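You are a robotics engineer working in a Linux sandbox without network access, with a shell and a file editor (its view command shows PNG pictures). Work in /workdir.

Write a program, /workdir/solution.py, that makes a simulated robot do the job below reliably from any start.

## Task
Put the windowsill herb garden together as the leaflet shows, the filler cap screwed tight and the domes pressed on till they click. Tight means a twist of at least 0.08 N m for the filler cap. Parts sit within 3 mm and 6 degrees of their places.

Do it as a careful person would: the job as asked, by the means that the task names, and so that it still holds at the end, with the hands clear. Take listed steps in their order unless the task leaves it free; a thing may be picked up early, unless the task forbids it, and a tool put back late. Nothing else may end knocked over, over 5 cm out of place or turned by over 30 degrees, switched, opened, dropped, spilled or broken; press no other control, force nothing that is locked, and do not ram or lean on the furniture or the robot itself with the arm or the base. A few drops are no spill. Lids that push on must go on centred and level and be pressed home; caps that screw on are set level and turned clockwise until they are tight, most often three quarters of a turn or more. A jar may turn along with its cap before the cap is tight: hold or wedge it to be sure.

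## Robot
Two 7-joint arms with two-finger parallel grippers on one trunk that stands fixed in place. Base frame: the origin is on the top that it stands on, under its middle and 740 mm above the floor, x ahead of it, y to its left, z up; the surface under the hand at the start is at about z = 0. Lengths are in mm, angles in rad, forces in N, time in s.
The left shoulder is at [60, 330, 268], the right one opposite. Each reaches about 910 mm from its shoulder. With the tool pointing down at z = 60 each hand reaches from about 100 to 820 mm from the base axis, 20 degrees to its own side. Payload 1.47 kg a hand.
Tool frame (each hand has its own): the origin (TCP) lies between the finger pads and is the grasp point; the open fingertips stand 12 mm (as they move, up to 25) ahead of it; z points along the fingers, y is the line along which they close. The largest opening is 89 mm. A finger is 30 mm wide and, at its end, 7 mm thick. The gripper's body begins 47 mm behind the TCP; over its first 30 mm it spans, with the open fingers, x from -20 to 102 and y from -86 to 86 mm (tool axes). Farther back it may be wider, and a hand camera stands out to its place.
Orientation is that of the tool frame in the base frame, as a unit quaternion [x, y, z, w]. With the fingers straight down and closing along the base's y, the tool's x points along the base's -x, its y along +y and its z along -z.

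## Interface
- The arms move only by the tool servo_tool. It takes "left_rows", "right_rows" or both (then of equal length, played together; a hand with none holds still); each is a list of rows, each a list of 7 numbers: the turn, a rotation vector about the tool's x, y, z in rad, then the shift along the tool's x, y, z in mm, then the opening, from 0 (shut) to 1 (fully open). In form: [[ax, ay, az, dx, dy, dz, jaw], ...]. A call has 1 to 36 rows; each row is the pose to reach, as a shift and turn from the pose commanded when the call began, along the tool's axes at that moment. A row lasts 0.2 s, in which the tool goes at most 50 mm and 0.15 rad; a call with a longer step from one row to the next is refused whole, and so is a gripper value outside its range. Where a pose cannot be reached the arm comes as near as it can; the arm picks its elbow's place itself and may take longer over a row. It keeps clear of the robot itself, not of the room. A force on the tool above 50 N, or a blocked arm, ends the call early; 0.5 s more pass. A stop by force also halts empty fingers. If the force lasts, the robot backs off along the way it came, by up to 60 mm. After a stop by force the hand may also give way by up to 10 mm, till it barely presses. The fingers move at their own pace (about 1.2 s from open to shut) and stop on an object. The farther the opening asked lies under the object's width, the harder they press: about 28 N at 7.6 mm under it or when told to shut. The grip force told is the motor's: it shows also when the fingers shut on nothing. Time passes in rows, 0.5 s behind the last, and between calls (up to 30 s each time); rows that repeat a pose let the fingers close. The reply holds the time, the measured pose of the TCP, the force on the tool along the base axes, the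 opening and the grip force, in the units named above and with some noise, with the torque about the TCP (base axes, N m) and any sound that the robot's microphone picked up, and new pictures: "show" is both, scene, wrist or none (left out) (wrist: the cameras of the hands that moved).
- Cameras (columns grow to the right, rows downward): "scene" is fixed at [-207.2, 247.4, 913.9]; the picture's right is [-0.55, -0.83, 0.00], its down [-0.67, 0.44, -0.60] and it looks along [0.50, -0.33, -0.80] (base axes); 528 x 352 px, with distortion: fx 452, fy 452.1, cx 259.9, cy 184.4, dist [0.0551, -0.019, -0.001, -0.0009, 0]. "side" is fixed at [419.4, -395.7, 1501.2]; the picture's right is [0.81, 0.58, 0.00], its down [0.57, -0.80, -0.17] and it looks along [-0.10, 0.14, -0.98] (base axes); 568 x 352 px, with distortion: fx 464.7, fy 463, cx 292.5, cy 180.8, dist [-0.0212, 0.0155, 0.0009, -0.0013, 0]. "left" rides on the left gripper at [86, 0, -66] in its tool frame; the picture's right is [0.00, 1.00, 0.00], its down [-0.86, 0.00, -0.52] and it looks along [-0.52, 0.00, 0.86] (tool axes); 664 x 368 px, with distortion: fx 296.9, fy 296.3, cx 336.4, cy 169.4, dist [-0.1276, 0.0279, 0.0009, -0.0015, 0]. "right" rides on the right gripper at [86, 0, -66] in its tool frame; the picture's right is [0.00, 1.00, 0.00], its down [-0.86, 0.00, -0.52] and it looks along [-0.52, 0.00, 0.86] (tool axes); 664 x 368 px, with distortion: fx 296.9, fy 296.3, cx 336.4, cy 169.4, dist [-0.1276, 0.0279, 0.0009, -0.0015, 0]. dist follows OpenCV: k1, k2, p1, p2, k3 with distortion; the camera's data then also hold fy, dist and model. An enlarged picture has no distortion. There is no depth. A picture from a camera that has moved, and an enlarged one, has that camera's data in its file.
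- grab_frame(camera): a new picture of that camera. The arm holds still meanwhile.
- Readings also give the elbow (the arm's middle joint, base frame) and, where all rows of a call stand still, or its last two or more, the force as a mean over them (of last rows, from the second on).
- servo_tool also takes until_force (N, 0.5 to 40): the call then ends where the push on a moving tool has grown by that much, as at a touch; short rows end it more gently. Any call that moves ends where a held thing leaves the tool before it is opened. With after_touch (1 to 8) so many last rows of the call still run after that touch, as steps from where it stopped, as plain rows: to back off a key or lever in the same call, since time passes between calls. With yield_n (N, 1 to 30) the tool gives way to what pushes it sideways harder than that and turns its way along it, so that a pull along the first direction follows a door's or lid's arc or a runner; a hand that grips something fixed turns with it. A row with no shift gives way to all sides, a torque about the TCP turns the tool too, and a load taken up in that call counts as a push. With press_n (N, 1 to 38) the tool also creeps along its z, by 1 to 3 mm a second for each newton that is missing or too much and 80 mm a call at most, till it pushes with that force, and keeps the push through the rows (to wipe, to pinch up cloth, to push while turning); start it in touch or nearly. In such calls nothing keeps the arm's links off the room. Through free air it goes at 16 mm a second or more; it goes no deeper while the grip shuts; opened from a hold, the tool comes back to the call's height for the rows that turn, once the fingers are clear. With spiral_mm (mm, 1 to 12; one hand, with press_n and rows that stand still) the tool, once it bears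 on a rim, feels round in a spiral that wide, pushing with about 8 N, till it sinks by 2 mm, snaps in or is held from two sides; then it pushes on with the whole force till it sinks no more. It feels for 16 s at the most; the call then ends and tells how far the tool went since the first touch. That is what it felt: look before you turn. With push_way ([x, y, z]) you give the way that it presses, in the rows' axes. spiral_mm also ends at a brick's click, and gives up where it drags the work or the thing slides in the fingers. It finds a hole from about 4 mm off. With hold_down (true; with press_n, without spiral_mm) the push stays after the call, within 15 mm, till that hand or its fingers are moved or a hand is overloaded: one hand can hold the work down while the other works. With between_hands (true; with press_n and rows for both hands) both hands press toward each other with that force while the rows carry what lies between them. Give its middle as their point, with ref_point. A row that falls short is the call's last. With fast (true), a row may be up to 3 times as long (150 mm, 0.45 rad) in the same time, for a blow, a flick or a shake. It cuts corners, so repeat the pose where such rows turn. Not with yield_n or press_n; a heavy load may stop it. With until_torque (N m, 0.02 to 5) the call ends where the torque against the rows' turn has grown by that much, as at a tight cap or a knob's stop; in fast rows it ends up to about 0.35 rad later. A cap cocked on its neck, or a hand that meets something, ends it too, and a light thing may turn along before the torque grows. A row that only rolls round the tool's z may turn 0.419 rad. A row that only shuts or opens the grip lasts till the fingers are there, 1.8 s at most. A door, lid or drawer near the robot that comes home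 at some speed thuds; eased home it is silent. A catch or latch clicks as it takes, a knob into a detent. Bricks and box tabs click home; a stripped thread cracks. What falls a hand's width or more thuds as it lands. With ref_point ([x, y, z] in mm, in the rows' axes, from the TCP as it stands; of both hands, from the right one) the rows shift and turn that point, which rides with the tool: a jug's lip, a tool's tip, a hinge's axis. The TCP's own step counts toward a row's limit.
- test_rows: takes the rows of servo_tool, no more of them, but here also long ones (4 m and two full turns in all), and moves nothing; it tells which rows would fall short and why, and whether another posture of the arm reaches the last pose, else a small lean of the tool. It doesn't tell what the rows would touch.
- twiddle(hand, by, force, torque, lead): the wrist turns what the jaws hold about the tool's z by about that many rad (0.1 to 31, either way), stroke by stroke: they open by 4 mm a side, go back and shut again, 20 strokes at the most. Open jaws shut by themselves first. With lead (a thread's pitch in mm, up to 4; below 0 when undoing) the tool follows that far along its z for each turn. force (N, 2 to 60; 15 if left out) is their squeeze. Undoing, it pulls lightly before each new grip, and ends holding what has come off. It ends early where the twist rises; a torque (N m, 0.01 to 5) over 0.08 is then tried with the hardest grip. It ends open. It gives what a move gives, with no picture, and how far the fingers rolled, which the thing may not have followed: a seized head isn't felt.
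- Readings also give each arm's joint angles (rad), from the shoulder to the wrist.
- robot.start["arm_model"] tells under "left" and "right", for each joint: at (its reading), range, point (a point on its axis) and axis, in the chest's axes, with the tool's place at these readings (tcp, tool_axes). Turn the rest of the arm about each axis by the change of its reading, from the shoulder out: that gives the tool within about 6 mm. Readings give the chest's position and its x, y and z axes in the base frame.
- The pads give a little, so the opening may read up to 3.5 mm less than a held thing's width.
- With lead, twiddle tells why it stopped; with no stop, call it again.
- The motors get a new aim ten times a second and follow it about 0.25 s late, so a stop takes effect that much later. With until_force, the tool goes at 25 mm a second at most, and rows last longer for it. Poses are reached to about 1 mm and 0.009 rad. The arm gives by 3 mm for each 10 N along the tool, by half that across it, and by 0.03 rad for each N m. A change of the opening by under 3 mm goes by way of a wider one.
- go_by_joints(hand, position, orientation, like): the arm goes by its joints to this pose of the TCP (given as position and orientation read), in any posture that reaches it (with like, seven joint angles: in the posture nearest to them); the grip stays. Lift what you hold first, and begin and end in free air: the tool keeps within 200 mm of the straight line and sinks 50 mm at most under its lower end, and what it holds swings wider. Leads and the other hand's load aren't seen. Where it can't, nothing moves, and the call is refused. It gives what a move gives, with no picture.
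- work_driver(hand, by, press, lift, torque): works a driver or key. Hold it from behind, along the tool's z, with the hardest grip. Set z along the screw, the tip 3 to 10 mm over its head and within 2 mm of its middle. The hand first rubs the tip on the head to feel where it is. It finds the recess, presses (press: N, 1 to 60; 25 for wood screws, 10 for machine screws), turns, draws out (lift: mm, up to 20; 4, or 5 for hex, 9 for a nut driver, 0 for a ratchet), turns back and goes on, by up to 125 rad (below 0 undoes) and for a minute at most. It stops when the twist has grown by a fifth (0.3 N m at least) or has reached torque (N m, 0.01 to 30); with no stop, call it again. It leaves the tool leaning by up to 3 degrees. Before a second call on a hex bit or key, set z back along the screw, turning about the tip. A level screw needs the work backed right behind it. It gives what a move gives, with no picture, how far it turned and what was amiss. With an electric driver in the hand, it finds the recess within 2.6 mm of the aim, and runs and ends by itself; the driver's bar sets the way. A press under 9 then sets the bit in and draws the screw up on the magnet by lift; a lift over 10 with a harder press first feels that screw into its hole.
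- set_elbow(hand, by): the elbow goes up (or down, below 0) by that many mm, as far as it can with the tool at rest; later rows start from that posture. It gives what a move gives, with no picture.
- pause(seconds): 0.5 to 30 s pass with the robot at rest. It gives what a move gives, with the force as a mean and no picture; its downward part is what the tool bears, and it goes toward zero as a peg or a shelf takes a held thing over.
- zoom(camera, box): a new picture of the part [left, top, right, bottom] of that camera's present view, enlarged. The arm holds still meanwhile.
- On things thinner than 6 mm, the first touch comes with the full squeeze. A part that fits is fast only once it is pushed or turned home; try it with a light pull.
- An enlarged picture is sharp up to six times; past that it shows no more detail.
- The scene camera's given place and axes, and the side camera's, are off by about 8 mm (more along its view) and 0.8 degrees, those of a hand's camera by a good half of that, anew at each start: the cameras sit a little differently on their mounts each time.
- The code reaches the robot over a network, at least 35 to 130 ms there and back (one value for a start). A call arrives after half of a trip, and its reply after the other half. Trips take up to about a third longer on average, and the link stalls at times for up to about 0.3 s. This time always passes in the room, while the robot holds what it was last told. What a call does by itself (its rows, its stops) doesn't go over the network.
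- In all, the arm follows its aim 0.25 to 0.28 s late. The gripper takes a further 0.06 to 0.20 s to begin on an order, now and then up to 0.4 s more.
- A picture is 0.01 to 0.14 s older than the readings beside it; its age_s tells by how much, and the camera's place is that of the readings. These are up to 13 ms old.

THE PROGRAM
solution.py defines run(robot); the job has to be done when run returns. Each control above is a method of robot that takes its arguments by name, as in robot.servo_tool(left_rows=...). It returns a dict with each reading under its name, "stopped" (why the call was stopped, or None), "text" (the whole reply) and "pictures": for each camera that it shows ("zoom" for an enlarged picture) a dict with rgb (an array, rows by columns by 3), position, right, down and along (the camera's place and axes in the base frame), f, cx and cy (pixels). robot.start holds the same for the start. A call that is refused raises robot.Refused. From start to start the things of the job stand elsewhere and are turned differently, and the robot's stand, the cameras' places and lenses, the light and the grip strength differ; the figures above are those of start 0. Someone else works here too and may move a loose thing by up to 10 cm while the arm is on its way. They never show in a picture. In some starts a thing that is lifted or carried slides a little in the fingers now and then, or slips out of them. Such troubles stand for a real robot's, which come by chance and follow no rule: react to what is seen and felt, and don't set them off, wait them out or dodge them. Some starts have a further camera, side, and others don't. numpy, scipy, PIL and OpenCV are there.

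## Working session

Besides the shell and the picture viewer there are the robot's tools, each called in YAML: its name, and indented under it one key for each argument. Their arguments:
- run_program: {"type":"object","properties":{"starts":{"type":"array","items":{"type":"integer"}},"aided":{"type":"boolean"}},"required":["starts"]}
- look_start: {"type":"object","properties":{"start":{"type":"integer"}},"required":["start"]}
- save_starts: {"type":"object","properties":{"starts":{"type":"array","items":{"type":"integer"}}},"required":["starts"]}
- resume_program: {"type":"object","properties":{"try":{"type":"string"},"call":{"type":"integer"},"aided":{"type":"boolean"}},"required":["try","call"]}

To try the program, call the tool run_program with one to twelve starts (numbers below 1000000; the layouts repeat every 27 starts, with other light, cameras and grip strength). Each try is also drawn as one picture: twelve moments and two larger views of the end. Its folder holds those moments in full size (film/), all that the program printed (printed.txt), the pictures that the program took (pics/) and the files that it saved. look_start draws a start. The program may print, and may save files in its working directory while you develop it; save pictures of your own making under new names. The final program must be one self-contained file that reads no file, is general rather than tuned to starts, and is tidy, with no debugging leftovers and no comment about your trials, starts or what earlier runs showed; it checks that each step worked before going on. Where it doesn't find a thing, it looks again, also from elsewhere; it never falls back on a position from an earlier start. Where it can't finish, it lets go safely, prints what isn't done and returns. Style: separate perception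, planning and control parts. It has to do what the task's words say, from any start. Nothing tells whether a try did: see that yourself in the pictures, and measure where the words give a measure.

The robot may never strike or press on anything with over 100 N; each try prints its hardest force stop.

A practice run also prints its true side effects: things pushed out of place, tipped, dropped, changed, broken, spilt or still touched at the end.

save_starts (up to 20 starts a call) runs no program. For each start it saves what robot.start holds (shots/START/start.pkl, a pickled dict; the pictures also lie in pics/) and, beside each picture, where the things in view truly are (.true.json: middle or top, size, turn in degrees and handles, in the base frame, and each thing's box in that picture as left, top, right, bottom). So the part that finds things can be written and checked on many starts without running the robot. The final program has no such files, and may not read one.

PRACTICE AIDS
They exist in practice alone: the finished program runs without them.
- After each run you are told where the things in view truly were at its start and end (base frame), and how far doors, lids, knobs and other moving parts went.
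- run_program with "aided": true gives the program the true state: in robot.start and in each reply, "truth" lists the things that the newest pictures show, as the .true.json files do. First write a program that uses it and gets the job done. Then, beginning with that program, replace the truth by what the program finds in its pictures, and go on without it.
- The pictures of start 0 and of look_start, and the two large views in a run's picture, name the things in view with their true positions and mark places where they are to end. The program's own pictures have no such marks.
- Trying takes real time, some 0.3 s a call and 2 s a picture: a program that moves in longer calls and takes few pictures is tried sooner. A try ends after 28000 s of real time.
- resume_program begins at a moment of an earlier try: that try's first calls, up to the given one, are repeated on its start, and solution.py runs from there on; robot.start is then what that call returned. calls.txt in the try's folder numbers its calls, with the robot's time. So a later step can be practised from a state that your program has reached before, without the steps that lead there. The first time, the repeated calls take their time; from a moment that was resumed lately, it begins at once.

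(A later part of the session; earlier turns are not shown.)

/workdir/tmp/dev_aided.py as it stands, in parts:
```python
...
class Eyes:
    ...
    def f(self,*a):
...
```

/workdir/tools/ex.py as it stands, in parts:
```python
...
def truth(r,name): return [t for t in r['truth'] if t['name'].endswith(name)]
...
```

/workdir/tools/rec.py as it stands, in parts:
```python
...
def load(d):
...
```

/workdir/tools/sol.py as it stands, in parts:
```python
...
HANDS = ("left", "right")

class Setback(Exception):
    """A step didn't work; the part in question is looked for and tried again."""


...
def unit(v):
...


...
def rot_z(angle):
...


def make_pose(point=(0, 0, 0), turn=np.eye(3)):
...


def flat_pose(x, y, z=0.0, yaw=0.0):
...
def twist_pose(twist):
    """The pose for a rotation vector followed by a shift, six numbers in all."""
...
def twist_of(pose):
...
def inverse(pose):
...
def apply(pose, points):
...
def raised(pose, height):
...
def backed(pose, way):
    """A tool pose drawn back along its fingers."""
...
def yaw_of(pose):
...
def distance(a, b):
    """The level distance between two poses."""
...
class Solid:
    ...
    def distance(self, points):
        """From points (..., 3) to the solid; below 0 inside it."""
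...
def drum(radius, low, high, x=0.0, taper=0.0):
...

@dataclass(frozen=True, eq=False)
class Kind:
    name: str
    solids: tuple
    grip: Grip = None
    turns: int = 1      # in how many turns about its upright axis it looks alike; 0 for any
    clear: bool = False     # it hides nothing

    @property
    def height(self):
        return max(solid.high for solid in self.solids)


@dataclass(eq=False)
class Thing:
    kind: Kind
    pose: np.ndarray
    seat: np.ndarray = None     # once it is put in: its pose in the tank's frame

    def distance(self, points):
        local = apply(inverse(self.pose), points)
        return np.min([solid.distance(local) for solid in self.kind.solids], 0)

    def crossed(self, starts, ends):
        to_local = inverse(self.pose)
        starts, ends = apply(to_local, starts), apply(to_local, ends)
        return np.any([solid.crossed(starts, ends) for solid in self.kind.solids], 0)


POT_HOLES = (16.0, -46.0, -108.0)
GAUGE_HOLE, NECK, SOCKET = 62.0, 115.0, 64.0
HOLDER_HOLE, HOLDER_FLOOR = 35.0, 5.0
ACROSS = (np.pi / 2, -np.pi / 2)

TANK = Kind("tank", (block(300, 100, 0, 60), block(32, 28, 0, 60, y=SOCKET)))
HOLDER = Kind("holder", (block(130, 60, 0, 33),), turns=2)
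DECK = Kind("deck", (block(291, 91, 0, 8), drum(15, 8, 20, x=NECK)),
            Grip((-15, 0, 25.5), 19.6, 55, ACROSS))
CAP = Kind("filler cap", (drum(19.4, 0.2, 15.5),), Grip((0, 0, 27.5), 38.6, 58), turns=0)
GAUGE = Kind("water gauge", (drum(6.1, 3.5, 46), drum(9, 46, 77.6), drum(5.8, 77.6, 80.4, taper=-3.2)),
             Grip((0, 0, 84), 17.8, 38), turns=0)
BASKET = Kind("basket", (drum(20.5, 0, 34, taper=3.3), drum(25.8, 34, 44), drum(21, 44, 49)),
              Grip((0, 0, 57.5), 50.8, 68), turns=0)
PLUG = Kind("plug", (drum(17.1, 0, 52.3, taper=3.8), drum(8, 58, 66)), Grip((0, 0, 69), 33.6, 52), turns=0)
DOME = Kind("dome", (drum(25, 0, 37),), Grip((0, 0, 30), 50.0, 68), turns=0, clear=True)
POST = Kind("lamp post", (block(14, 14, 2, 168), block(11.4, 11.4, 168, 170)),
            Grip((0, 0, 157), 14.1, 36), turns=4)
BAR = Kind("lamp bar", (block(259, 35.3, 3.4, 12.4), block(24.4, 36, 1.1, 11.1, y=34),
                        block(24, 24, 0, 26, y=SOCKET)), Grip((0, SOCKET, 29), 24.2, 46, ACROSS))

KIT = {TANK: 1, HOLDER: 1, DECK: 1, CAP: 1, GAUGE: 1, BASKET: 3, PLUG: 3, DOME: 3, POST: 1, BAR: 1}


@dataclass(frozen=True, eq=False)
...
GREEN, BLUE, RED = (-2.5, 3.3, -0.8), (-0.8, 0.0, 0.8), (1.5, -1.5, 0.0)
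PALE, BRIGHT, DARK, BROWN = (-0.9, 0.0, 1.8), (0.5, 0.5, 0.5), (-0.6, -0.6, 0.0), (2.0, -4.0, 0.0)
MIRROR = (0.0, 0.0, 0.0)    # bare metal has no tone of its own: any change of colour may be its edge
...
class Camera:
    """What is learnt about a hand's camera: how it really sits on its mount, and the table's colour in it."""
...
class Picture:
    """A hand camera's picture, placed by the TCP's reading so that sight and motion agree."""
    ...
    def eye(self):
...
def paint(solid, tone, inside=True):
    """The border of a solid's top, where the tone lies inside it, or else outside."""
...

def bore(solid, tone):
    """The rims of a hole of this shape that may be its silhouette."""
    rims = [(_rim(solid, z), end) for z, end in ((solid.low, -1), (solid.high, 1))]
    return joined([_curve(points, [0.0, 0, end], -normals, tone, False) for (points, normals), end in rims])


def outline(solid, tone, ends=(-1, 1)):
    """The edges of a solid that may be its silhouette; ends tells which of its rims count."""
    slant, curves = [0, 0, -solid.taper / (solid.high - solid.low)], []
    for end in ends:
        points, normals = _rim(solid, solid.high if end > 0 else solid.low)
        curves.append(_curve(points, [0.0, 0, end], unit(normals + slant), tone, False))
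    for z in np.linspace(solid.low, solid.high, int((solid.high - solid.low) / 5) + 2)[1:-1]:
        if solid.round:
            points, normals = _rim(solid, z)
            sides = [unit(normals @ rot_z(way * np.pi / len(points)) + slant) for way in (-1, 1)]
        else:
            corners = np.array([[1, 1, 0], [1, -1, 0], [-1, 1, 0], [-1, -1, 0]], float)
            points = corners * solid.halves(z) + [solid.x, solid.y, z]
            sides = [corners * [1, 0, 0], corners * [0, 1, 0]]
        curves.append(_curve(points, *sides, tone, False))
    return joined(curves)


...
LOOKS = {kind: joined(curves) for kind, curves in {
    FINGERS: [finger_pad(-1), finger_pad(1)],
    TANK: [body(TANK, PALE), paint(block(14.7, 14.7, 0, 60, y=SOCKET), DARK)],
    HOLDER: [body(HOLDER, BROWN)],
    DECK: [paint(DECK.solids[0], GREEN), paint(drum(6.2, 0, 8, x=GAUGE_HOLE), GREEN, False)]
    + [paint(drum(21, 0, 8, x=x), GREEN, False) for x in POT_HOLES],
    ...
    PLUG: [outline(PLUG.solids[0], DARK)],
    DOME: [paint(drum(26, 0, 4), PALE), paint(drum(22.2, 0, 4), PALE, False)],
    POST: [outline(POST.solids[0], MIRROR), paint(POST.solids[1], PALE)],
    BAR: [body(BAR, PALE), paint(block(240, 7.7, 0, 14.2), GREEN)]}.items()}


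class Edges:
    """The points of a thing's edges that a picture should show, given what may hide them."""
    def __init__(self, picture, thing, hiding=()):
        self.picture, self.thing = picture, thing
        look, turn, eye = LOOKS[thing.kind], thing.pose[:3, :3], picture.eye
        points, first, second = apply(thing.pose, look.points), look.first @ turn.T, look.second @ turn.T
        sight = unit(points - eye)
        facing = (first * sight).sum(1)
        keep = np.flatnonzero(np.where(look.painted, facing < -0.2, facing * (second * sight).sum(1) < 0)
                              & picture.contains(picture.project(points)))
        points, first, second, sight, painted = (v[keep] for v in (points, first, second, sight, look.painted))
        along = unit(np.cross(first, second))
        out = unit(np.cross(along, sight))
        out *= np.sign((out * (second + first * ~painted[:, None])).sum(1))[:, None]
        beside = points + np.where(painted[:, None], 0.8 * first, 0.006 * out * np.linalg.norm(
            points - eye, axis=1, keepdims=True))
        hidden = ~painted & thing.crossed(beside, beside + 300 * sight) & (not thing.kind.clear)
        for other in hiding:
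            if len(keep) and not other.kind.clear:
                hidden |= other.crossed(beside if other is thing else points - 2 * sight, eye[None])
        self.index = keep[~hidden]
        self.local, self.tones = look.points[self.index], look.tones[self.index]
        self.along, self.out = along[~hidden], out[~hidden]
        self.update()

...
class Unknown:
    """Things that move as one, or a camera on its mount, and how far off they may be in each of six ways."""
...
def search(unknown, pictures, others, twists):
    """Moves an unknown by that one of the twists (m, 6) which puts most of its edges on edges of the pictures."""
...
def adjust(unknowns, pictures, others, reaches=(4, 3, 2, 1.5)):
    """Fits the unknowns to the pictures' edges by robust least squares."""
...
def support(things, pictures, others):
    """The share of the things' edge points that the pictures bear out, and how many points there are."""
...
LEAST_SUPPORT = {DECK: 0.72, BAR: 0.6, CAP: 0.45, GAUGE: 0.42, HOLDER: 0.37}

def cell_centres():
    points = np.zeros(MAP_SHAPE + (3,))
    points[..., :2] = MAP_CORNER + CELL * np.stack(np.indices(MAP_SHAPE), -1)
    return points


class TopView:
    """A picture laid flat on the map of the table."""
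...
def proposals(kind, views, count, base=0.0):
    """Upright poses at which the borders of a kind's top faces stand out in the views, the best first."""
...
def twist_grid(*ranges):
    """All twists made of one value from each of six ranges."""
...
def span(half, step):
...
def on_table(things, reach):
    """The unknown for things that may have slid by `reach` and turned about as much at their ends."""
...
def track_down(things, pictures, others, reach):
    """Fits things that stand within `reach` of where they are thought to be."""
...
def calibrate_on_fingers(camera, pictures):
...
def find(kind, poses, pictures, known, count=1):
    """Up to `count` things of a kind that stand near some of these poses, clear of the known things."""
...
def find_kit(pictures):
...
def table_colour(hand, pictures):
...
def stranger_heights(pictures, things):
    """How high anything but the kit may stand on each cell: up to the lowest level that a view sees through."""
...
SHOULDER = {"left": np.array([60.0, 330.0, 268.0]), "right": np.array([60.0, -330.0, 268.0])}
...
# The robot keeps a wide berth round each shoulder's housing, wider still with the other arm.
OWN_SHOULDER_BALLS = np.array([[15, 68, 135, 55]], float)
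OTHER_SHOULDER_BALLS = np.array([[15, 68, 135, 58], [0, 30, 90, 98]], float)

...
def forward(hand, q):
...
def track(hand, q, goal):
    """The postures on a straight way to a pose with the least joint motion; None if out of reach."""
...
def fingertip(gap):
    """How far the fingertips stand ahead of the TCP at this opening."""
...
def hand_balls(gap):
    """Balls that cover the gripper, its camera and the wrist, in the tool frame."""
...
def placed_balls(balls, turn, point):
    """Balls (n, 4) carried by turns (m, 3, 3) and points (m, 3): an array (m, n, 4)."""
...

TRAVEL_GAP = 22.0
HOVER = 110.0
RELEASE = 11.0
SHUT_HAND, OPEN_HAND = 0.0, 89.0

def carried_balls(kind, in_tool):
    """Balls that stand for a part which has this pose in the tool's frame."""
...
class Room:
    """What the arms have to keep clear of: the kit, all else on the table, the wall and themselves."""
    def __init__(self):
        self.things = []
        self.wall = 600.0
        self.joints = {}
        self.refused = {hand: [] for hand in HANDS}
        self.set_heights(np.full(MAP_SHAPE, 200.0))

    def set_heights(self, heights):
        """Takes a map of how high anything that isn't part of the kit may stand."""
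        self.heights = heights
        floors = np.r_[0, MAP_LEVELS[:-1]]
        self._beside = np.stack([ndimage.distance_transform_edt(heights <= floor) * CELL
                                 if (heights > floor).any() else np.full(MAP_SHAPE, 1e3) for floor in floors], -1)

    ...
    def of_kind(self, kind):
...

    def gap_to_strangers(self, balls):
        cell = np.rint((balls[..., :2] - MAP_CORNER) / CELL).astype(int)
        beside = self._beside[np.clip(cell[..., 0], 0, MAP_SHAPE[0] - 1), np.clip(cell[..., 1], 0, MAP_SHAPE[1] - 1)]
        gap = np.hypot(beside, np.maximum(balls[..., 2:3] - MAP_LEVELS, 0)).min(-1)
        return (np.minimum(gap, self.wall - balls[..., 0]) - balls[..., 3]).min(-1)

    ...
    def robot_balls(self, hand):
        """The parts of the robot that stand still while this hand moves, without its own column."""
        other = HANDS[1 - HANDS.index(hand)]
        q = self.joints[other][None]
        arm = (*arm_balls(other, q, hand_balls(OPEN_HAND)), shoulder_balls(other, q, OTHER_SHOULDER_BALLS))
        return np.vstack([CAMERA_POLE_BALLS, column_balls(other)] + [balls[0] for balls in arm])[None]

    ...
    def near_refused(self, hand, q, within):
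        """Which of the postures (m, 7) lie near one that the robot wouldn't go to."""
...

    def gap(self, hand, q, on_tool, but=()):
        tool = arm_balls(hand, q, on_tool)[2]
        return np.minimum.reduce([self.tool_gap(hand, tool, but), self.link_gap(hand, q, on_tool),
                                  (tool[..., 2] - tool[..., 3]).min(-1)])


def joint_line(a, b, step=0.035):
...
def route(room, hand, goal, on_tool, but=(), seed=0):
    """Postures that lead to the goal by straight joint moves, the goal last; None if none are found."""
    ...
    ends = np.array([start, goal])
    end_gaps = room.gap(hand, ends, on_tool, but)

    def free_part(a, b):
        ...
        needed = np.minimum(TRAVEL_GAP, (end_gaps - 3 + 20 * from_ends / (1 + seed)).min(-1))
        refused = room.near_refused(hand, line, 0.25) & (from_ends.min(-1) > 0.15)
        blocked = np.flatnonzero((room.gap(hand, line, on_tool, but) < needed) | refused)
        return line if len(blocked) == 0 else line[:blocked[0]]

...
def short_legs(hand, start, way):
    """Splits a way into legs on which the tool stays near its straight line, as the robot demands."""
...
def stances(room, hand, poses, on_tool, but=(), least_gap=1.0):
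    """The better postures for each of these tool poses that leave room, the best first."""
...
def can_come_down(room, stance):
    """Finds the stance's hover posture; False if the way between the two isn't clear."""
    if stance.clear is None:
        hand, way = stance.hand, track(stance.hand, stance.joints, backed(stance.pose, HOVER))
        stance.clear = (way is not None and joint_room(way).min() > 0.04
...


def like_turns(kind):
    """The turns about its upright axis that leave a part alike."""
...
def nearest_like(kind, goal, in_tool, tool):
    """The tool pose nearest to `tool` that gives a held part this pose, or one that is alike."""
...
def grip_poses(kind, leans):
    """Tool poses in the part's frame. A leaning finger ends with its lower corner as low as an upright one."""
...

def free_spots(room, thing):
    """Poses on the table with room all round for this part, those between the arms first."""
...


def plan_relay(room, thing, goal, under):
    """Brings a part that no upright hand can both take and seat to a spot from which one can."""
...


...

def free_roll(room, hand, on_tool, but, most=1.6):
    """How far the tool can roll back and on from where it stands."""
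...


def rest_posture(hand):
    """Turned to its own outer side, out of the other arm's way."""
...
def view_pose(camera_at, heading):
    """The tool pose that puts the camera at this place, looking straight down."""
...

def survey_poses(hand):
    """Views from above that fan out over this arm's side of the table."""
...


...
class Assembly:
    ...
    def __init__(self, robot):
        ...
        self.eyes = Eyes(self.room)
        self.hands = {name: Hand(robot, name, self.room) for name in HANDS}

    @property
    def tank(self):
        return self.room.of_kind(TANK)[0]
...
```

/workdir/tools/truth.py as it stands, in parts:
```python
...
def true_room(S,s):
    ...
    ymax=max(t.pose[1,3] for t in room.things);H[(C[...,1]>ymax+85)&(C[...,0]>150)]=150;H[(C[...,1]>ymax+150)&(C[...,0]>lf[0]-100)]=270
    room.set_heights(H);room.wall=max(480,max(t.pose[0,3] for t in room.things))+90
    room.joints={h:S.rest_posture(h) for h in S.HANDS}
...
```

```bash
cd /workdir && python3 - <<'E'
p='/workdir/src/c_camera.py';s=open(p).read()
a=s.index('def bore(');b=s.index('def outline(');s=s[:a]+s[b:]
s=s.replace("paint(drum(26, 0, 4), PALE), paint(drum(22.2, 0, 4), PALE, False)","paint(drum(25.8, 0, 4.1), PALE), paint(drum(22.4, 0, 4.1), PALE, False)")
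s=s.replace(" & (not thing.kind.clear)","")
s=s.replace("PALE, BRIGHT, DARK, BROWN = (-0.9, 0.0, 1.8), (0.5, 0.5, 0.5), (-0.6, -0.6, 0.0), (2.0, -4.0, 0.0)","PALE, DARK, BROWN, WARM = (-0.9, 0.0, 1.8), (-0.6, -0.6, 0.0), (2.0, -4.0, 0.0), (3.0, -1.0, -1.2)")
s=s.replace("paint(POST.solids[1], PALE)]","paint(POST.solids[1], MIRROR)]")
s=s.replace('''GREEN)]}.items()}

''','''GREEN)]}.items()}
SEATED_LOOKS = {**LOOKS, PLUG: outline(PLUG.solids[0], WARM, [1])}    # against its basket, a plug isn't dark

''')
s=s.replace("look, turn, eye = LOOKS[thing.kind], thing","look, turn, eye = (SEATED_LOOKS if thing.step else LOOKS)[thing.kind], thing")
open(p,'w').write(s)

p='/workdir/src/b_kit.py';s=open(p).read()
s=s.replace("    seat: np.ndarray = None     # once it is put in: its pose in the tank's frame\n","    step: object = None     # the leaflet's step that it fulfils, once it is put in\n    lost: bool = False      # it isn't where the pose says\n")
a=s.index('@dataclass(frozen=True, eq=False)\nclass Step')
s=s[:a]+'''@dataclass(frozen=True, eq=False)
class Step:
    """A part, its pose on the part of an earlier step, and how far above that it first meets the others."""
    kind: Kind
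    base: object
    seat: np.ndarray
    depth: float


def leaflet_steps():
    tank = Step(TANK, None, np.eye(4), 0)
    deck = Step(DECK, tank, flat_pose(0, 0, 52), 8)
    baskets = [Step(BASKET, deck, flat_pose(x, 0, -26), 34) for x in POT_HOLES]
    post = Step(POST, tank, flat_pose(0, SOCKET, 25), 35)
    return [tank, deck, Step(CAP, deck, flat_pose(NECK, 0, 8), 12),
            Step(GAUGE, deck, flat_pose(GAUGE_HOLE, 0, -38), 46), *baskets,
            *(Step(PLUG, basket, flat_pose(0, 0, 3), 46) for basket in baskets),
            *(Step(DOME, basket, flat_pose(0, 0, 44), 6) for basket in baskets),
            post, Step(BAR, post, flat_pose(0, -SOCKET, 148), 22)]


STEPS = leaflet_steps()
'''
open(p,'w').write(s)

p='/workdir/src/e_arm.py';s=open(p).read()
s=s.replace("OWN_SHOULDER_BALLS = np.array([[15, 68, 135, 55]], float)","OWN_SHOULDER_BALLS = np.array([[15, 68, 135, 55], [0, 0, 0, 82]], float)").replace("[0, 30, 90, 98]]","[0, 30, 90, 112]]")
open(p,'w').write(s)

p='/workdir/src/f_planner.py';s=open(p).read()
s=s.replace("TRAVEL_GAP = 22.0\n","TRAVEL_GAP = 22.0\nLOOSE_HEIGHT = 60.0     # ways keep above this even where nothing was seen, since loose parts may be moved\n")
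s=s.replace('''    def gap_to_strangers''','''    def garden(self):
        return [thing for thing in self.things if thing.step]

    def part_of(self, step):
        return next(thing for thing in self.things if thing.step is step)

    def seat_of(self, step):
        return self.part_of(step.base).pose @ step.seat

    def bearers(self, thing, pose):
        """What a part rests on or in at this pose. Fingers that hold it there come close to these by design."""
        balls = placed_balls(carried_balls(thing.kind, np.eye(4)), pose[None, :3, :3], pose[:3, 3])[0]
        return [other for other in self.garden() if (other.distance(balls[:, :3]) - balls[:, 3]).min() < 4]

    def gap_to_strangers''')
s=s.replace('''    def gap(self, hand, q, on_tool, but=()):''','''    def gap(self, hand, q, on_tool, but=(), floor=0.0):''').replace("(tool[..., 2] - tool[..., 3]).min(-1)])","(tool[..., 2] - tool[..., 3]).min(-1) - floor])")
s=s.replace("end_gaps = room.gap(hand, ends, on_tool, but)","end_gaps = room.gap(hand, ends, on_tool, but, LOOSE_HEIGHT)")
s=s.replace('''        refused = room.near_refused(hand, line, 0.25) & (from_ends.min(-1) > 0.15)
        blocked = np.flatnonzero((room.gap(hand, line, on_tool, but) < needed) | refused)''','''        refused = room.near_refused(hand, line, 0.25) & (from_ends.min(-1) > 0.3)
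        blocked = np.flatnonzero((room.gap(hand, line, on_tool, but, LOOSE_HEIGHT) < needed) | refused)''')
s=s.replace("track(stance.hand, stance.joints, backed(stance.pose, HOVER))","track(stance.hand, stance.joints, raised(stance.pose, HOVER))")
a=s.index('@dataclass(eq=False)\nclass Carry');b=s.index('def free_spots')
s=s[:a]+'''@dataclass(eq=False)
class Carry:
    """One hand takes a part and brings it to a goal: its seat, or a free spot on the table."""
    thing: Thing
    pick: Stance
    put: Stance
    goal: np.ndarray
    cost: float


def change_cost(a, b):
    """For going from postures a to b with a load, which swings far where the wrist has to flip."""
    return 0.4 * np.abs(a - b).max(-1) + 3.0 * (a[..., 5] * b[..., 5] < 0)


def put_stances(room, hand, thing, grip, goal, but=()):
    return stances(room, hand, [goal @ turn @ grip for turn in like_turns(thing.kind)],
                   hand_balls(thing.kind.grip.width + RELEASE), [thing, *room.bearers(thing, goal), *but])


def plan_carry(room, thing, goal, leans=(0.0,), but=()):
    """The best way to bring a part to a goal; None if there is none."""
    kind, at_rest, options = thing.kind, room.at_rest(), []
    for hand in HANDS:
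        for grip in grip_poses(kind, leans):
            picks = stances(at_rest, hand, [thing.pose @ turn @ grip for turn in like_turns(kind)],
                            hand_balls(kind.grip.opening), [thing, *room.bearers(thing, thing.pose), *but])
            puts = picks and put_stances(at_rest, hand, thing, grip, goal, but)
            for pick in picks if puts else ():
                costs = (change_cost(pick.joints, np.array([put.joints for put in puts])) + pick.cost
                         + 0.15 * np.abs(pick.joints - room.joints[hand]).max())
                options += [Carry(thing, pick, put, goal, cost + put.cost) for put, cost in zip(puts, costs)]
    options.sort(key=lambda carry: carry.cost)
    return next((carry for carry in options
                 if can_come_down(at_rest, carry.pick) and can_come_down(at_rest, carry.put)), None)


def plan_put(room, hand, thing, in_tool, goal):
    """The best stance for a hand that already holds the part; None if there is none."""
    at_rest = room.at_rest()
    options = put_stances(at_rest, hand, thing, inverse(in_tool), goal)
    options.sort(key=lambda stance: stance.cost + change_cost(room.joints[hand], stance.joints))
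    return next((stance for stance in options if can_come_down(at_rest, stance)), None)


'''+s[b:]
a=s.index('def plan_relay');b=s.index('def free_roll')
s=s[:a]+'''def plan_relay(room, thing, goal):
    """Brings a part that no upright hand can both take and seat to a spot from which one can."""
    for spot in free_spots(room, thing)[:24:2]:
        if plan_carry(room, Thing(thing.kind, spot), goal, but=[thing]):
            for leans in LEANS:
                carry = plan_carry(room, thing, spot, leans)
                if carry:
                    return carry
    return None


def plan_step(room, step):
    """The carry for a step of the leaflet, and whether it ends in the seat."""
    goal = room.seat_of(step)
    loose = [thing for thing in room.of_kind(step.kind) if not (thing.step or thing.lost)]
    for leans in LEANS[:1 if step.kind is CAP else 2]:
        carries = [carry for carry in (plan_carry(room, thing, goal, leans) for thing in loose) if carry]
        if carries:
            return min(carries, key=lambda carry: carry.cost), True
        for thing in loose if leans is LEANS[0] and step.kind is not GAUGE else ():
            carry = plan_relay(room, thing, goal)
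            if carry:
                return carry, False
    raise Setback(f"no {step.kind.name} can be brought to its seat")


'''+s[b:]
s=s.replace("SHUT_HAND, OPEN_HAND","LEANS = ((0.0,), (-0.2, 0.2, -0.4, 0.4), (0.6, 0.8))\nSHUT_HAND, OPEN_HAND",1)
a=s.index('def survey_poses')
s=s[:a]+'''def survey_poses(hand, again=False):
    """Views from above that fan out over this arm's side of the table; others for a second round."""
    side = 1 if hand == "left" else -1
    fan = (((-85, 250), (-50, 330), (-15, 440), (20, 300), (62, 350)) if again else
           ((-68, 315), (-35, 430), (0, 350), (35, 420), (62, 540), (92, 315)))
    return [view_pose(np.r_[SHOULDER[hand][:2], 0] + rot_z(side * np.radians(angle)) @ [reach, 0, 470],
                      side * np.radians(angle)) for angle, reach in fan]


def poses_above(point, height):
    """Views straight down on a point, the camera turned any way."""
    return [view_pose([point[0], point[1], height], heading) for heading in np.arange(0, 6.2, np.pi / 8)]
'''
open(p,'w').write(s)
E
cat >> src/d_eyes.py <<'E'


def bears_out(thing, pictures, others):
    """Whether the pictures show a thing at its pose."""
    share, count = support([thing], pictures, others)
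    return count >= 10 and share > LEAST_SUPPORT.get(thing.kind, 0.55) - 0.1


class Eyes:
    """Keeps the room's things where the pictures show them."""

    def __init__(self, room):
        self.room = room
        self.cameras = {hand: Camera() for hand in HANDS}

    def take_stock(self, pictures):
        """Calibrates the cameras, finds the kit and maps all else; gives the kinds of which some are missing."""
        mounts = []
        for hand, camera in self.cameras.items():
            own = [picture for picture in pictures if picture.camera is camera]
            if not own:
                return list(KIT)
            camera.error = np.eye(4)
            if camera.table is None:
                camera.table = table_colour(hand, own)
            mounts.append(calibrate_on_fingers(camera, own))
        things = find_kit(pictures)
        missing = [kind for kind, count in KIT.items() if sum(thing.kind is kind for thing in things) < count]
        if not missing:
            adjust(mounts + [on_table([thing], 3) for thing in things], pictures, things, (4, 3, 2, 2, 1.5, 1.5))
            self.room.furnish(things, stranger_heights(pictures, things))
        return missing

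    def locate(self, thing, picture, reach):
        """Fits a loose part that should stand within `reach` of its pose."""
        pose = thing.pose
        track_down([thing], [picture], self.room.things, reach)
        if not bears_out(thing, [picture], self.room.things):
            thing.pose, thing.lost = pose, True
            raise Setback(f"the {thing.kind.name} isn't where it was")

    def find_again(self, thing, pictures):
        """Looks for a lost part, or for the garden by its tank, all over the pictures."""
        group = self.room.garden() if thing.step else [thing]
        lead = next((member for member in group if member.kind is DECK), thing)
        others = [other for other in self.room.things if other not in group and not other.lost]
        base = lead.pose[2, 3] if lead.step else 0.0
        poses = proposals(lead.kind, [TopView(picture) for picture in pictures], 8, base)
        for found in find(lead.kind, poses, pictures, others):
            motion = found.pose @ inverse(lead.pose)
            for member in group:
                member.pose, member.lost = motion @ member.pose, False

    def locate_garden(self, picture):
        """Fits all that is put together so far as one piece."""
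        garden = self.room.garden()
        poses = [thing.pose for thing in garden]
        track_down(garden, [picture], self.room.things, 4)
        if support(garden, [picture], self.room.things)[0] < 0.4:
            for thing, pose in zip(garden, poses):
                thing.pose = pose
            garden[0].lost = True
            raise Setback("the tank isn't where it was")

    def seat(self, step, picture):
        """Where a step's part has to go, measured on the very part that is to bear it."""
        self.locate_garden(picture)
        base = self.room.part_of(step.base)
        adjust([Unknown(PLAY[base.kind], [base])], [picture], self.room.things, (2, 1.5))
        return self.room.seat_of(step)

    def held(self, thing, picture):
        """Fits the part in the fingers, which may have slid or turned between them."""
        pads, pose, fits = picture.tool @ make_pose((0, 0, 18)), thing.pose, []
        for slid in (False, True):
            thing.pose = pose
            unknown = Unknown([0.004, 0.1, 0.006, 4, 0.2, 10] if slid else [0.004, 0.008, 0.006, 0.5, 0.2, 0.6],
                              [thing], pads)
            for size in (1, 0.3) if slid else ():
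                search(unknown, [picture], self.room.things,
                       size * twist_grid(0, span(0.3, 0.03), 0, span(8, 1), 0, span(24, 1.5)))
            adjust([unknown], [picture], self.room.things, (3, 2, 1.5, 1.5))
            fits.append((support([thing], [picture], self.room.things)[0], thing.pose))
        (kept, pose), (slid, slid_pose) = fits
        thing.pose = slid_pose if slid > max(kept + 0.12, 0.55) else pose

    def is_seated(self, thing, pictures):
        """Whether a part that was just put in shows in its seat."""
        seat = thing.pose = self.room.seat_of(thing.step)
        adjust([Unknown(PLAY[thing.kind], [thing])], pictures, self.room.things, (3, 2, 1.5, 1.5))
        off = twist_of(inverse(seat) @ thing.pose)
        return (bears_out(thing, pictures, self.room.things)
                and np.linalg.norm(off[3:]) < 3 and np.linalg.norm(off[:3]) < 0.09)
E
python3 - <<'E'
p='/workdir/src/d_eyes.py';s=open(p).read()
s=s.replace("\n\ndef cell_centres",'''
# How far a seated part may turn about and shift along its axes.
PLAY = {**dict.fromkeys((CAP, GAUGE, BASKET, PLUG, DOME), (0, 0, 0, 0.6, 0.6, 0.4)),
        TANK: (0, 0, 0.002, 0.3, 0.3, 0), DECK: (0, 0, 0.002, 0.4, 0.4, 0.2), POST: (0.008, 0.008, 0, 0.3, 0.3, 0.3),
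        BAR: (0.04, 0.02, 0.02, 0.6, 0.6, 2)}


def cell_centres''',1).replace("0.37}\n\n# How","0.37}\n# How")
open(p,'w').write(s)
p='/workdir/src/f_planner.py';s=open(p).read()
s=s.replace('''    def set_heights(self, heights):''','''    def furnish(self, things, heights):
        self.things = sorted(things, key=lambda thing: thing.kind is not TANK)
        self.things[0].step = STEPS[0]
        self.set_heights(heights)

    @property
    def wall(self):
        """The arms reach no farther ahead than the kit demands."""
        return max([510.0] + [thing.pose[0, 3] for thing in self.things if not thing.held]) + 90

    def set_heights(self, heights):''').replace("        self.wall = 600.0\n","").replace(" if not thing.held]","]")
open(p,'w').write(s)
E
cat > src/g_control.py <<'E'


# ======================================================================================
# Control: one hand
# ======================================================================================

MOST_ROWS = 36


class Hand:
    """Moves one arm and keeps its latest readings."""

    def __init__(self, robot, name, room, camera):
        self.robot, self.name, self.room, self.camera = robot, name, room, camera
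        self.opening = OPEN_HAND
        self.load = None    # the part in the fingers
        self.in_tool = None     # its pose in the tool's frame
        self.perch = None   # while the hand is down among the things: the height that it came from
        self.sounds = []
        self.read(robot.start)

    def read(self, reply):
        name = self.name
        self.pose = make_pose(reply[name + "_position"], Rotation.from_quat(reply[name + "_orientation"]).as_matrix())
        self.gap, self.stopped = reply[name + "_finger_gap"], reply.get("stopped")
        self.room.joints[name] = np.array(reply[name + "_joint angles"])
        if reply.get("heard"):
            self.sounds.append(str(reply["heard"]))
        if self.load:
            self.load.pose = self.pose @ self.in_tool
            self.check_hold()
        return reply

    def check_hold(self):
        thing = self.load
        if abs(self.gap - thing.kind.grip.width) > 6 or "left the tool" in (self.stopped or ""):
            self.load, thing.lost = None, True
            thing.pose = flat_pose(*thing.pose[:2, 3], 0, yaw_of(thing.pose))
            raise Setback(f"the {thing.kind.name} isn't in the fingers")

    def call(self, control, **arguments):
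        try:
            return self.read(getattr(self.robot, control)(**arguments))
        except self.robot.Refused as refusal:
            raise Setback(f"the {self.name} arm refuses: {refusal}") from refusal

    @property
    def joints(self):
        return self.room.joints[self.name]

    def balls(self):
        if self.load is None:
            return hand_balls(self.opening)
        return np.vstack([hand_balls(self.load.kind.grip.width), carried_balls(self.load.kind, self.in_tool)])

    def look(self):
        data = self.robot.grab_frame(camera=self.name)["pictures"][self.name]
        return Picture(self.camera, data, self.pose[:3, 3], self.gap)

    # Straight moves

    def play(self, twists, **options):
        rows = [[*map(float, twist), self.opening / OPEN_HAND] for twist in twists]
        self.call("servo_tool", **{self.name + "_rows": rows}, show="none", **options)

    def move(self, goal, step=40.0, **options):
        """Goes straight to a pose. The rows count from the measured pose, so a repeat corrects the rest."""
        twist = twist_of(inverse(self.pose) @ goal)
        count = int(max(np.linalg.norm(twist[3:]) / step, np.linalg.norm(twist[:3]) / 0.14)) + 1
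        count = min(count, MOST_ROWS - 1)
        self.play([twist * min(row / count, 1) for row in range(1, count + 2)], **options)

    def error(self, goal):
        """How far the hand is from a pose, in mm at 100 mm from the TCP."""
        twist = twist_of(inverse(self.pose) @ goal)
        return max(np.linalg.norm(twist[3:]), 100 * np.linalg.norm(twist[:3]))

    def settle(self, goal, within=0.5, **options):
        for _ in range(4):
            if self.error(goal) > within:
                self.move(goal, **options)
                if self.stopped:
                    break

    def press(self, force, rows, **options):
        self.play([np.zeros(6)] * rows, press_n=force, push_way=(-self.pose[2, :3]).tolist(), **options)

    def come_down(self, goal):
        self.perch = self.perch or self.pose[2, 3]
        self.move(goal)

    def rise(self):
        """Goes straight up to where it came down from, slowly at first."""
        if self.perch:
            top = raised(self.pose, max(self.perch - self.pose[2, 3], 0))
            self.move(raised(self.pose, min(top[2, 3] - self.pose[2, 3], 35)), step=12)
            self.move(top)
            self.perch = None

    # The grip

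    def set_opening(self, opening):
        if abs(opening - self.opening) > 0.5:
            self.opening = opening
            self.play([np.zeros(6)])

    def grasp(self, thing):
        self.set_opening(SHUT_HAND)
        self.load, self.in_tool = thing, inverse(self.pose) @ thing.pose
        self.in_tool[1, 3] -= apply(self.in_tool, thing.kind.grip.point)[1]    # the fingers centre it
        self.check_hold()

    def let_go(self):
        grip = self.load.kind.grip
        opening = grip.opening if self.load.kind is DECK else grip.width + RELEASE
        self.load = None
        self.set_opening(opening)

    # Ways by the joints

    def _by_joints(self, posture):
        pose = forward(self.name, posture)
        try:
            self.read(self.robot.go_by_joints(
                hand=self.name, position=pose[:3, 3].tolist(), like=posture.tolist(),
                orientation=Rotation.from_matrix(pose[:3, :3]).as_quat().tolist()))
        except self.robot.Refused:
            return False
        if self.stopped:
            raise Setback(f"the {self.name} arm was stopped on its way")
        return True

    def _leg(self, posture):
        """Goes by the joints as far as the robot will, and a short rest of the way in a straight line."""
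        line = joint_line(self.joints, posture, 0.15)
        reached = len(line) - 1
        while reached > 0 and not self._by_joints(line[reached]):
            reached -= 1
        if reached == len(line) - 1:
            return True
        goal = forward(self.name, posture)
        way = track(self.name, self.joints, goal)
        if (way is not None and np.abs(way[-1] - posture).max() < 0.4
                and self.room.gap(self.name, way, self.balls(), [self.load]).min() > 5):
            self.move(goal)
            if self.error(goal) < 8:
                return True
        self.room.refused[self.name].append(line[reached + 1])
        return False

    def travel(self, goal):
        """Goes to a posture by a free way. Where the robot doesn't take a way, it goes back and tries another."""
        for seed in range(3):
            way, trail = route(self.room, self.name, goal, self.balls(), [self.load], seed), []
            for posture in short_legs(self.name, self.joints, way or []):
                trail.append(self.joints)
                if not self._leg(posture):
                    all(self._leg(back) for back in reversed(trail))
                    break
            else:
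                if way:
                    return True
        self.room.refused[self.name].append(goal)
        return False
E
cat > src/h_job.py <<'E'


# ======================================================================================
# Control: the job
# ======================================================================================

ATTEMPTS = 6
CAP_PITCH, CAP_TORQUE = 3.0, 0.15


class Assembly:
    """Works through the leaflet's steps and checks each of them."""

    def __init__(self, robot):
        self.room = Room()
        self.eyes = Eyes(self.room)
        self.hands = {name: Hand(robot, name, self.room, self.eyes.cameras[name]) for name in HANDS}

    # Getting about and looking

    def park(self, hand):
        rest = rest_posture(hand.name)
        if np.abs(hand.joints - rest).max() > 0.3 and not hand.travel(rest):
            raise Setback(f"the {hand.name} arm can't get out of the way")

    def go(self, hand, posture):
        self.park(self.hands[other_hand(hand.name)])
        return hand.travel(posture)

    def look_from(self, poses, hands=HANDS):
        """A picture from the handiest of these poses, in a list that is empty if none can be reached."""
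        options = [stance for name in hands for stance in stances(
            self.room.at_rest(), name, poses, self.hands[name].balls(), least_gap=15)]
        options.sort(key=lambda stance: stance.cost + 0.5 * np.abs(stance.joints - self.room.joints[stance.hand]).max())
        for stance in options[:3]:
            if self.go(self.hands[stance.hand], stance.joints):
                return [self.hands[stance.hand].look()]
        return []

    def fan_of_pictures(self, again=False):
        pictures = []
        for name, hand in self.hands.items():
            hand.set_opening(OPEN_HAND)
            for pose in survey_poses(name, again):
                pictures += self.look_from([pose], [name])
        return pictures

    def survey(self):
        for hand in self.hands.values():
            hand.move(make_pose(np.clip(hand.pose[:3, 3], [-1e3, -1e3, 340], [430, 1e3, 1e3]), hand.pose[:3, :3]))
        pictures = self.fan_of_pictures()
        if self.eyes.take_stock(pictures):
            missing = self.eyes.take_stock(pictures + self.fan_of_pictures(again=True))
            if missing:
                raise Setback("not found: " + ", ".join(kind.name for kind in missing))

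    def search_for(self, thing):
        """Looks for a lost thing from above where it was, then from round about, then all over the table."""
        pictures, place = [], thing.pose[:2, 3]
        for offsets in ([(-40, 60), (-40, -60)], [(-130, 0), (0, 170), (0, -170)], None):
            for offset in offsets or ():
                pictures += self.look_from(poses_above(np.minimum(place + offset, [460, 1e3]), 440))
            self.eyes.find_again(thing, pictures if offsets else self.fan_of_pictures())
            if not thing.lost:
                return

    # Taking a part

    def pick(self, hand, thing, stance):
        kind = thing.kind
        grip = inverse(thing.pose) @ stance.pose
        hand.set_opening(kind.grip.opening)
        if not self.go(hand, stance.hover):
            raise Setback(f"the {hand.name} arm finds no way to the {kind.name}")
        above = kind.height - grip[2, 3] + fingertip(kind.grip.opening) + 12
        self.eyes.locate(thing, hand.look(), 8)
        hand.come_down(raised(thing.pose @ grip, above))
        self.eyes.locate(thing, hand.look(), 3)
        goal = thing.pose @ grip
        hand.settle(raised(goal, above - 6), within=0.8)
        hand.move(goal, step=5, until_force=5)
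        if hand.stopped:
            thing.lost = True
            raise Setback(f"the fingers met something on their way to the {kind.name}")
        hand.settle(goal, until_force=5)
        self.taken_from = thing.pose
        hand.grasp(thing)
        hand.rise()
        self.measure_hold(hand)

    def measure_hold(self, hand):
        picture = hand.look()
        self.eyes.held(hand.load, picture)
        hand.in_tool = inverse(picture.tool) @ hand.load.pose
        return picture

    def bring(self, hand, goal):
        """Carries the part in the fingers to above its goal; False if no way leads there."""
        for _ in range(3):
            stance = plan_put(self.room, hand.name, hand.load, hand.in_tool, goal)
            if stance is None or hand.travel(stance.hover):
                return stance is not None
        return False

    # Putting it down or in

    def lower(self, hand, depth, seat_in):
        """Lowers the part till it touches, aiming twice on the way; gives the tool pose that was the aim."""
        def aim():
            seat = seat_in(self.measure_hold(hand))
            return nearest_like(hand.load.kind, seat, hand.in_tool, hand.pose)

        hand.come_down(raised(aim(), depth + 18))
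        goal = aim()
        hand.settle(raised(goal, depth + 4), within=0.4)
        if hand.error(raised(goal, depth + 4)) > 3:
            raise Setback(f"the {hand.name} arm doesn't reach the place for the {hand.load.kind.name}")
        hand.move(raised(goal, -3), step=2, until_force=3)
        return goal

    def set_down(self, hand, spot):
        thing = hand.load
        self.lower(hand, HOLDER.height - HOLDER_FLOOR if spot[2, 3] > 0 else 0, lambda picture: spot)
        hand.let_go()
        thing.pose = flat_pose(*thing.pose[:2, 3], spot[2, 3], yaw_of(thing.pose))
        hand.rise()

    def put_away(self, hand):
        """Frees the hand. What came out of the holder can't stand well anywhere else."""
        spots = [self.taken_from] if hand.load.kind in (GAUGE, POST) else free_spots(self.room, hand.load)[:12]
        for spot in spots:
            if self.bring(hand, spot):
                return self.set_down(hand, spot)
        raise Setback(f"there is no place for the {hand.load.kind.name}")

    def insert(self, hand, step):
        """Tries once to bring the part home in its seat."""
        kind = step.kind
        hand.sounds.clear()
        goal = self.lower(hand, step.depth, lambda picture: self.eyes.seat(step, picture))

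        def is_home():
            return hand.pose[2, 3] - goal[2, 3] < (8 if kind is CAP else np.clip(step.depth / 2, 3, 7))

        if not is_home():
            hand.press(8, 4, spiral_mm=3)
        if kind is DOME:
            hand.press(10, 8)
            return is_home() and any("snap" in sound or "click" in sound for sound in hand.sounds)
        return is_home()

    def put_in(self, hand, step):
        thing = hand.load
        for attempt in range(3):
            if self.insert(hand, step):
                break
            hand.rise()
        else:
            raise Setback(f"the {step.kind.name} doesn't go in")
        if step.kind is CAP:
            self.screw_tight(hand, self.room.seat_of(step))
        else:
            hand.let_go()
        hand.rise()
        self.confirm(hand, thing, step)

    def screw_tight(self, hand, seat):
        """Turns the cap in strokes that keep the hand clear of all round it, the fingertips above the deck."""
        cap, hand.load = hand.load, None
        back, on = free_roll(self.room, hand.name, hand_balls(CAP.grip.width + 20),
                             [cap, *self.room.bearers(cap, seat)])
        back, turned, stroke = max(back, on - 1.9), 0.0, on
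        start = make_pose((*hand.pose[:2, 3], seat[2, 3] + CAP.grip.point[2] + 3), hand.pose[:3, :3])
        while turned < 16 and on - back > 0.3:
            if stroke > 0.15:
                turned += hand.call("twiddle", hand=hand.name, by=float(stroke), force=20, torque=CAP_TORQUE,
                                    lead=CAP_PITCH)["fingers rolled"]
                hand.opening = hand.gap
                if "rose" in (hand.stopped or ""):
                    return
            hand.set_opening(CAP.grip.opening)
            hand.settle(start @ twist_pose([0, 0, back, 0, 0, 0]))
            stroke = on - back
        raise Setback("the filler cap doesn't get tight")

    def confirm(self, hand, thing, step):
        """Checks that the part shows in its seat, if need be from a second side."""
        thing.pose, thing.step = self.room.seat_of(step), step
        pictures = [hand.look()]
        self.eyes.locate_garden(pictures[0])
        if not self.eyes.is_seated(thing, pictures):
            place = self.room.seat_of(step)[:2, 3]
            pictures = self.look_from(poses_above(place + 70 * unit(place - pictures[0].eye[:2]), 380), [hand.name])
            if not self.eyes.is_seated(thing, pictures):
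                thing.step = None
                raise Setback(f"the {step.kind.name} doesn't sit right")

    # The steps

    def recover(self):
        """Gets the hands up and empty, and finds what is lost."""
        for hand in self.hands.values():
            hand.rise()
            if hand.load:
                self.put_away(hand)
        for thing in self.room.things:
            if thing.lost:
                self.search_for(thing)

    def advance(self, step):
        """Carries a part for this step to its seat and says so, or else to a spot on the way there."""
        carry, final = plan_step(self.room, step)
        hand = self.hands[carry.pick.hand]
        self.pick(hand, carry.thing, carry.pick)
        if not self.bring(hand, carry.goal):
            raise Setback(f"the {hand.name} arm finds no way with the {step.kind.name}")
        if final:
            self.put_in(hand, step)
        else:
            self.set_down(hand, carry.goal)
        return final

    def do(self, step):
        for _ in range(ATTEMPTS):
            try:
                self.recover()
                if self.advance(step):
                    return
            except Setback as setback:
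                print(f"Setback: {setback}.")
        raise Setback(f"the {step.kind.name} couldn't be put in")

    def withdraw(self):
        """Leaves the hands empty and clear of the work, as far as that can be done."""
        for hand in self.hands.values():
            for action in (Hand.rise, lambda hand: hand.load and self.put_away(hand), self.park):
                try:
                    action(hand)
                except Setback as setback:
                    print(f"Setback: {setback}.")

    def run(self):
        try:
            self.survey()
            for step in STEPS[1:]:
                self.do(step)
        except Setback as setback:
            print(f"Giving up: {setback}.")
        self.withdraw()
        done = [thing.step for thing in self.room.garden()]
        undone = [step.kind.name for step in STEPS[1:] if step not in done]
        print("Not done: " + ", ".join(undone) + "." if undone else "The herb garden is put together.")


def run(robot):
    Assembly(robot).run()
E
python3 - <<'E'
p='/workdir/src/a_head.py';s=open(p).read()
s=s.replace('''

class Setback''','''

def other_hand(hand):
    return HANDS[1 - HANDS.index(hand)]


class Setback''');open(p,'w').write(s)
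p='/workdir/src/f_planner.py';s=open(p).read()
s=s.replace("other = HANDS[1 - HANDS.index(hand)]","other = other_hand(hand)");open(p,'w').write(s)
p='/workdir/src/h_job.py';s=open(p).read()
s=s.replace("for name in HANDS}\n\n    # Getting","for name in HANDS}\n        self.taken_from = None\n\n    # Getting");open(p,'w').write(s)
p='/workdir/tools/truth.py';s=open(p).read()
s=s.replace("room.set_heights(H);room.wall=max(480,max(t.pose[0,3] for t in room.things))+90","room.furnish(room.things,H)");open(p,'w').write(s)
E
python3 build.py; cat > tmp/feas.py <<'E'
import sys,time,pickle,glob;sys.path.insert(0,'tools')
import sol as S,truth as TR,numpy as np
from sol import *
for s in map(int,sys.argv[1:]):
    room=TR.true_room(S,s);f=glob.glob('tmp/stock_*_start%d.pkl'%s);t0=time.time();o=[]
    if f: room.set_heights(pickle.load(open(f[0],'rb'))[2])
    for step in STEPS[1:]:
        for _ in range(3):
            try: c,final=plan_step(room,step)
            except Setback: o.append('FAIL-'+step.kind.name[-4:]);t=[t for t in room.of_kind(step.kind) if not t.step][0];t.pose=room.seat_of(step);t.step=step;break
            lean=np.arccos(-c.pick.pose[2,2]);c.thing.pose=c.goal
            o.append(step.kind.name[-3:]+c.pick.hand[0].upper()+('' if final else '>')+('~%.1f'%lean if lean>.1 else '')+('!' if c.pick.joints[5]*c.put.joints[5]<0 else '')+('%.0f'%c.cost if c.cost>8 else ''))
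            if final: c.thing.step=step;break
    print(s,'map' if f else '',' '.join(o),'%.0fs'%(time.time()-t0),flush=True)
E
(python3 tmp/feas.py 0 1 2 3 4 5 6 7 8 9 > tmp/o1 2>&1 & python3 tmp/feas.py 10 11 12 13 14 15 16 17 18 19 > tmp/o2 2>&1; wait); cat tmp/o1 tmp/o2
```

```text
1789 lines
0 map eckR capR ugeR ketL ketR ketR lugR lugL lugR omeL omeR omeR ostR barR 11s
1 map eckL capL ugeL ketR ketL ketL lugL lugL lugL>~0.4 lugR omeL omeL omeL ostR barL 7s
2 map eckL FAIL- cap ugeR ketR ketL ketR lugR lugL lugL omeR! omeL omeL ostR barR 11s
3 map eckL capR ugeR ketR ketL ketR>~0.4 ketL lugR lugL lugL omeR omeL omeL ostR barR 11s
4 map eckR! capR ugeR ketR ketL ketL lugR lugL lugL>~0.4 lugL omeR omeL omeL ostR barR 13s
5 map eckR capL>~0.4 capL ugeR ketL ketL ketL! lugL lugR lugL omeL omeR omeR ostR barR 14s
6 map eckL capR ugeR! ketL ketL ketL>~0.4 ketR lugL lugL lugR omeL omeL omeR ostR barR 12s
7 map eckL capR>~0.4! capR ugeR ketL ketR ketR lugL lugR lugL omeL omeL omeL>~0.4 omeL ostR barR 16s
8  eckR~0.2 capR ugeR ketR ketR ketR lugR lugR lugL omeR omeR omeL ostR barR 9s
9 map eckL capR ugeL ketL ketL ketL! lugL lugL lugL! omeL omeL omeL ostR barR 10s
10 map eckR capR ugeR ketR ketR ketR lugR lugR lugR omeR omeR omeR>~0.4 omeR ostR barR 10s
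11  eckL capL>~0.6 capR ugeR ketR ketR ketR>~0.4 ketL lugL lugL lugR omeL omeL omeL ostR barR 12s
12 map eckR capR ugeR ketL ketL ketL lugL lugL lugL omeL omeL omeL ostL barR 7s
13  eckL capR ugeL ketL ketR ketL lugL lugR lugR! omeL omeL omeR>~0.4 omeR ostR barR 13s
14  eckR capL ugeR ketL ketL ketL>~0.4 ketL lugL lugL lugL omeL omeL omeL ostR barR 11s
15  eckL capR>~0.4 capL ugeR ketL ketL ketR lugL lugL lugR omeL omeL omeL! ostR barR 15s
16  eckL capL ugeR ketL ketL ketR>~0.4 ketL lugL lugR lugR omeL omeL! omeL ostR barR 14s
17 map eckR capR ugeR! ketR ketR ketR lugR lugR lugR omeR omeR omeR ostR barR 11s
18 map eckL capR ugeR ketL ketL ketR lugL lugL lugL omeL omeL omeL ostR~0.4 barR~0.4 13s
19  eckL capL ugeL ketL ketL ketL! lugL lugL lugR omeL omeL omeR ostR barR 11s
```

```bash
cd /workdir; cat > tmp/f2.py <<'E'
import sys,time,pickle,glob;sys.path.insert(0,'tools')
import sol as S,truth as TR,numpy as np
from sol import *
np.set_printoptions(precision=1,suppress=True,linewidth=200)
for s in range(20):
    room=TR.true_room(S,s);T=room.things[0].pose
    o={n:min(np.linalg.norm(apply(T,p)[:2]-SHOULDER[h][:2]) for h in HANDS) for n,p in(('deck',[-15,0,0]),('cap',[115,0,0]),('gauge',[62,0,0]),('b3',[-108,0,0]),('post',[0,64,0]))}
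    if min(o.values())<185: print(s,{k:round(v) for k,v in o.items()})
room=TR.true_room(S,2);d=room.of_kind(DECK)[0];d.pose=room.seat_of(STEPS[1]);d.step=STEPS[1];cap=room.of_kind(CAP)[0];goal=room.seat_of(STEPS[2]);g=grip_poses(CAP,(0,))[0];R=room.at_rest()
print(goal[:3,3],cap.pose[:3,3])
for h in HANDS:
    pu=put_stances(R,h,cap,g,goal);pi=stances(R,h,[cap.pose@t@g for t in like_turns(CAP)],hand_balls(58),[cap])
    print(h,len(pu),sum(can_come_down(R,x) for x in pu),len(pi),sum(can_come_down(R,x) for x in pi))
E
python3 tmp/f2.py; grep -A22 "== put_in filler" runs/011_start2/trace.txt | cut -c1-110 | head -16;  grep -B3 -A3 "== pick filler" runs/011_start2/trace.txt | cut -c1-110 | grep -v "^--" | tail -5
```

```text
2 {'deck': 205, 'cap': 135, 'gauge': 155, 'b3': 283, 'post': 242}
3 {'deck': 198, 'cap': 142, 'gauge': 155, 'b3': 271, 'post': 240}
6 {'deck': 228, 'cap': 176, 'gauge': 188, 'b3': 297, 'post': 172}
8 {'deck': 179, 'cap': 196, 'gauge': 178, 'b3': 220, 'post': 240}
9 {'deck': 176, 'cap': 246, 'gauge': 211, 'b3': 174, 'post': 241}
12 {'deck': 190, 'cap': 178, 'gauge': 172, 'b3': 244, 'post': 245}
14 {'deck': 285, 'cap': 184, 'gauge': 222, 'b3': 328, 'post': 245}
17 {'deck': 233, 'cap': 144, 'gauge': 174, 'b3': 315, 'post': 263}
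18 {'deck': 189, 'cap': 180, 'gauge': 172, 'b3': 242, 'post': 125}
[ 192.2 -356.4   60. ] [  78. -484.    0.]
left 0 0 0 0
right 0 0 92 57
== put_in filler cap
82 pic right put_in filler cap
   held filler cap [-0.1 -0.4  0.3] tilt 0
83 servo r 103.7 [193.9, -356.7, 117.7] F [-0.2, -0.8, 0.5] T [-0.02, -0.03, -0.03] gap 39.0 rows3 [0.0, 0.01,
84 pic right put_in filler cap
   held filler cap [ 0.2  0.3 -0.2] tilt 0
85 servo r 104.8 [192.5, -356.0, 104.1] F [0.5, 0.4, -0.6] T [0.02, 0.01, 0.01] gap 39.0 rows2 [-0.0, -0.01, 0
86 servo r 105.7 [192.6, -356.0, 104.2] F [-0.1, -0.4, 1.6] T [-0.02, -0.01, 0.0] gap 39.0 rows2 [-0.0, 0.0, -
87 servo r 106.7 [191.1, -356.1, 104.1] F [-0.1, -0.1, 0.1] T [0.02, 0.0, -0.02] gap 39.0 rows2 [-0.0, 0.0, -0
88 servo r 107.7 [192.3, -356.7, 103.4] F [0.1, 1.0, 0.3] T [0.03, -0.01, -0.04] gap 39.0 rows2 [0.01, -0.0, 0
89 servo r 109.9 [191.8, -356.3, 92.9] F [0.3, 0.7, 0.4] T [-0.07, 0.04, -0.01] gap 39.0 rows11 [-0.0, -0.0, 0
window -0.3999999999999999 1.5
90 twidd r 123.4 [191.8, -355.9, 92.5] F [-0.1, 0.6, -0.8] T [0.0, -0.01, 0.0] gap 56.8  {'by': 1.5, 'force': 
roll now 0.45966758049814227
91 servo r 125.6 [191.8, -356.7, 93.1] F [-0.2, -0.6, -1.2] T [0.01, -0.01, -0.01] gap 56.8 rows8 [0.0, -0.0, 
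92 servo r 126.5 [191.9, -356.5, 91.8] F [0.3, 0.7, 0.3] T [0.03, -0.01, 0.02] gap 56.8 rows2 [-0.0, 0.0, 0.0,
   seated deck [0.1 1.  0. ] tilt 0
== pick filler cap
61 servo r 76.0 [99.9, -749.9, 377.4] F [-0.4, -0.9, -0.6] T [-0.03, 0.01, -0.03] gap 57.9 rows1 [0.0, 0.0, 0.
62 go_by l 77.6 [494.5, 61.8, 358.4] F [-0.4, 0.4, 0.1] T [-0.02, -0.01, -0.01] gap 54.6 dq0.01  
63 go_by l 78.9 [426.5, 421.4, 498.5] F [0.5, 0.5, -0.4] T [-0.03, 0.0, -0.02] gap 54.6 dq0.01  
```

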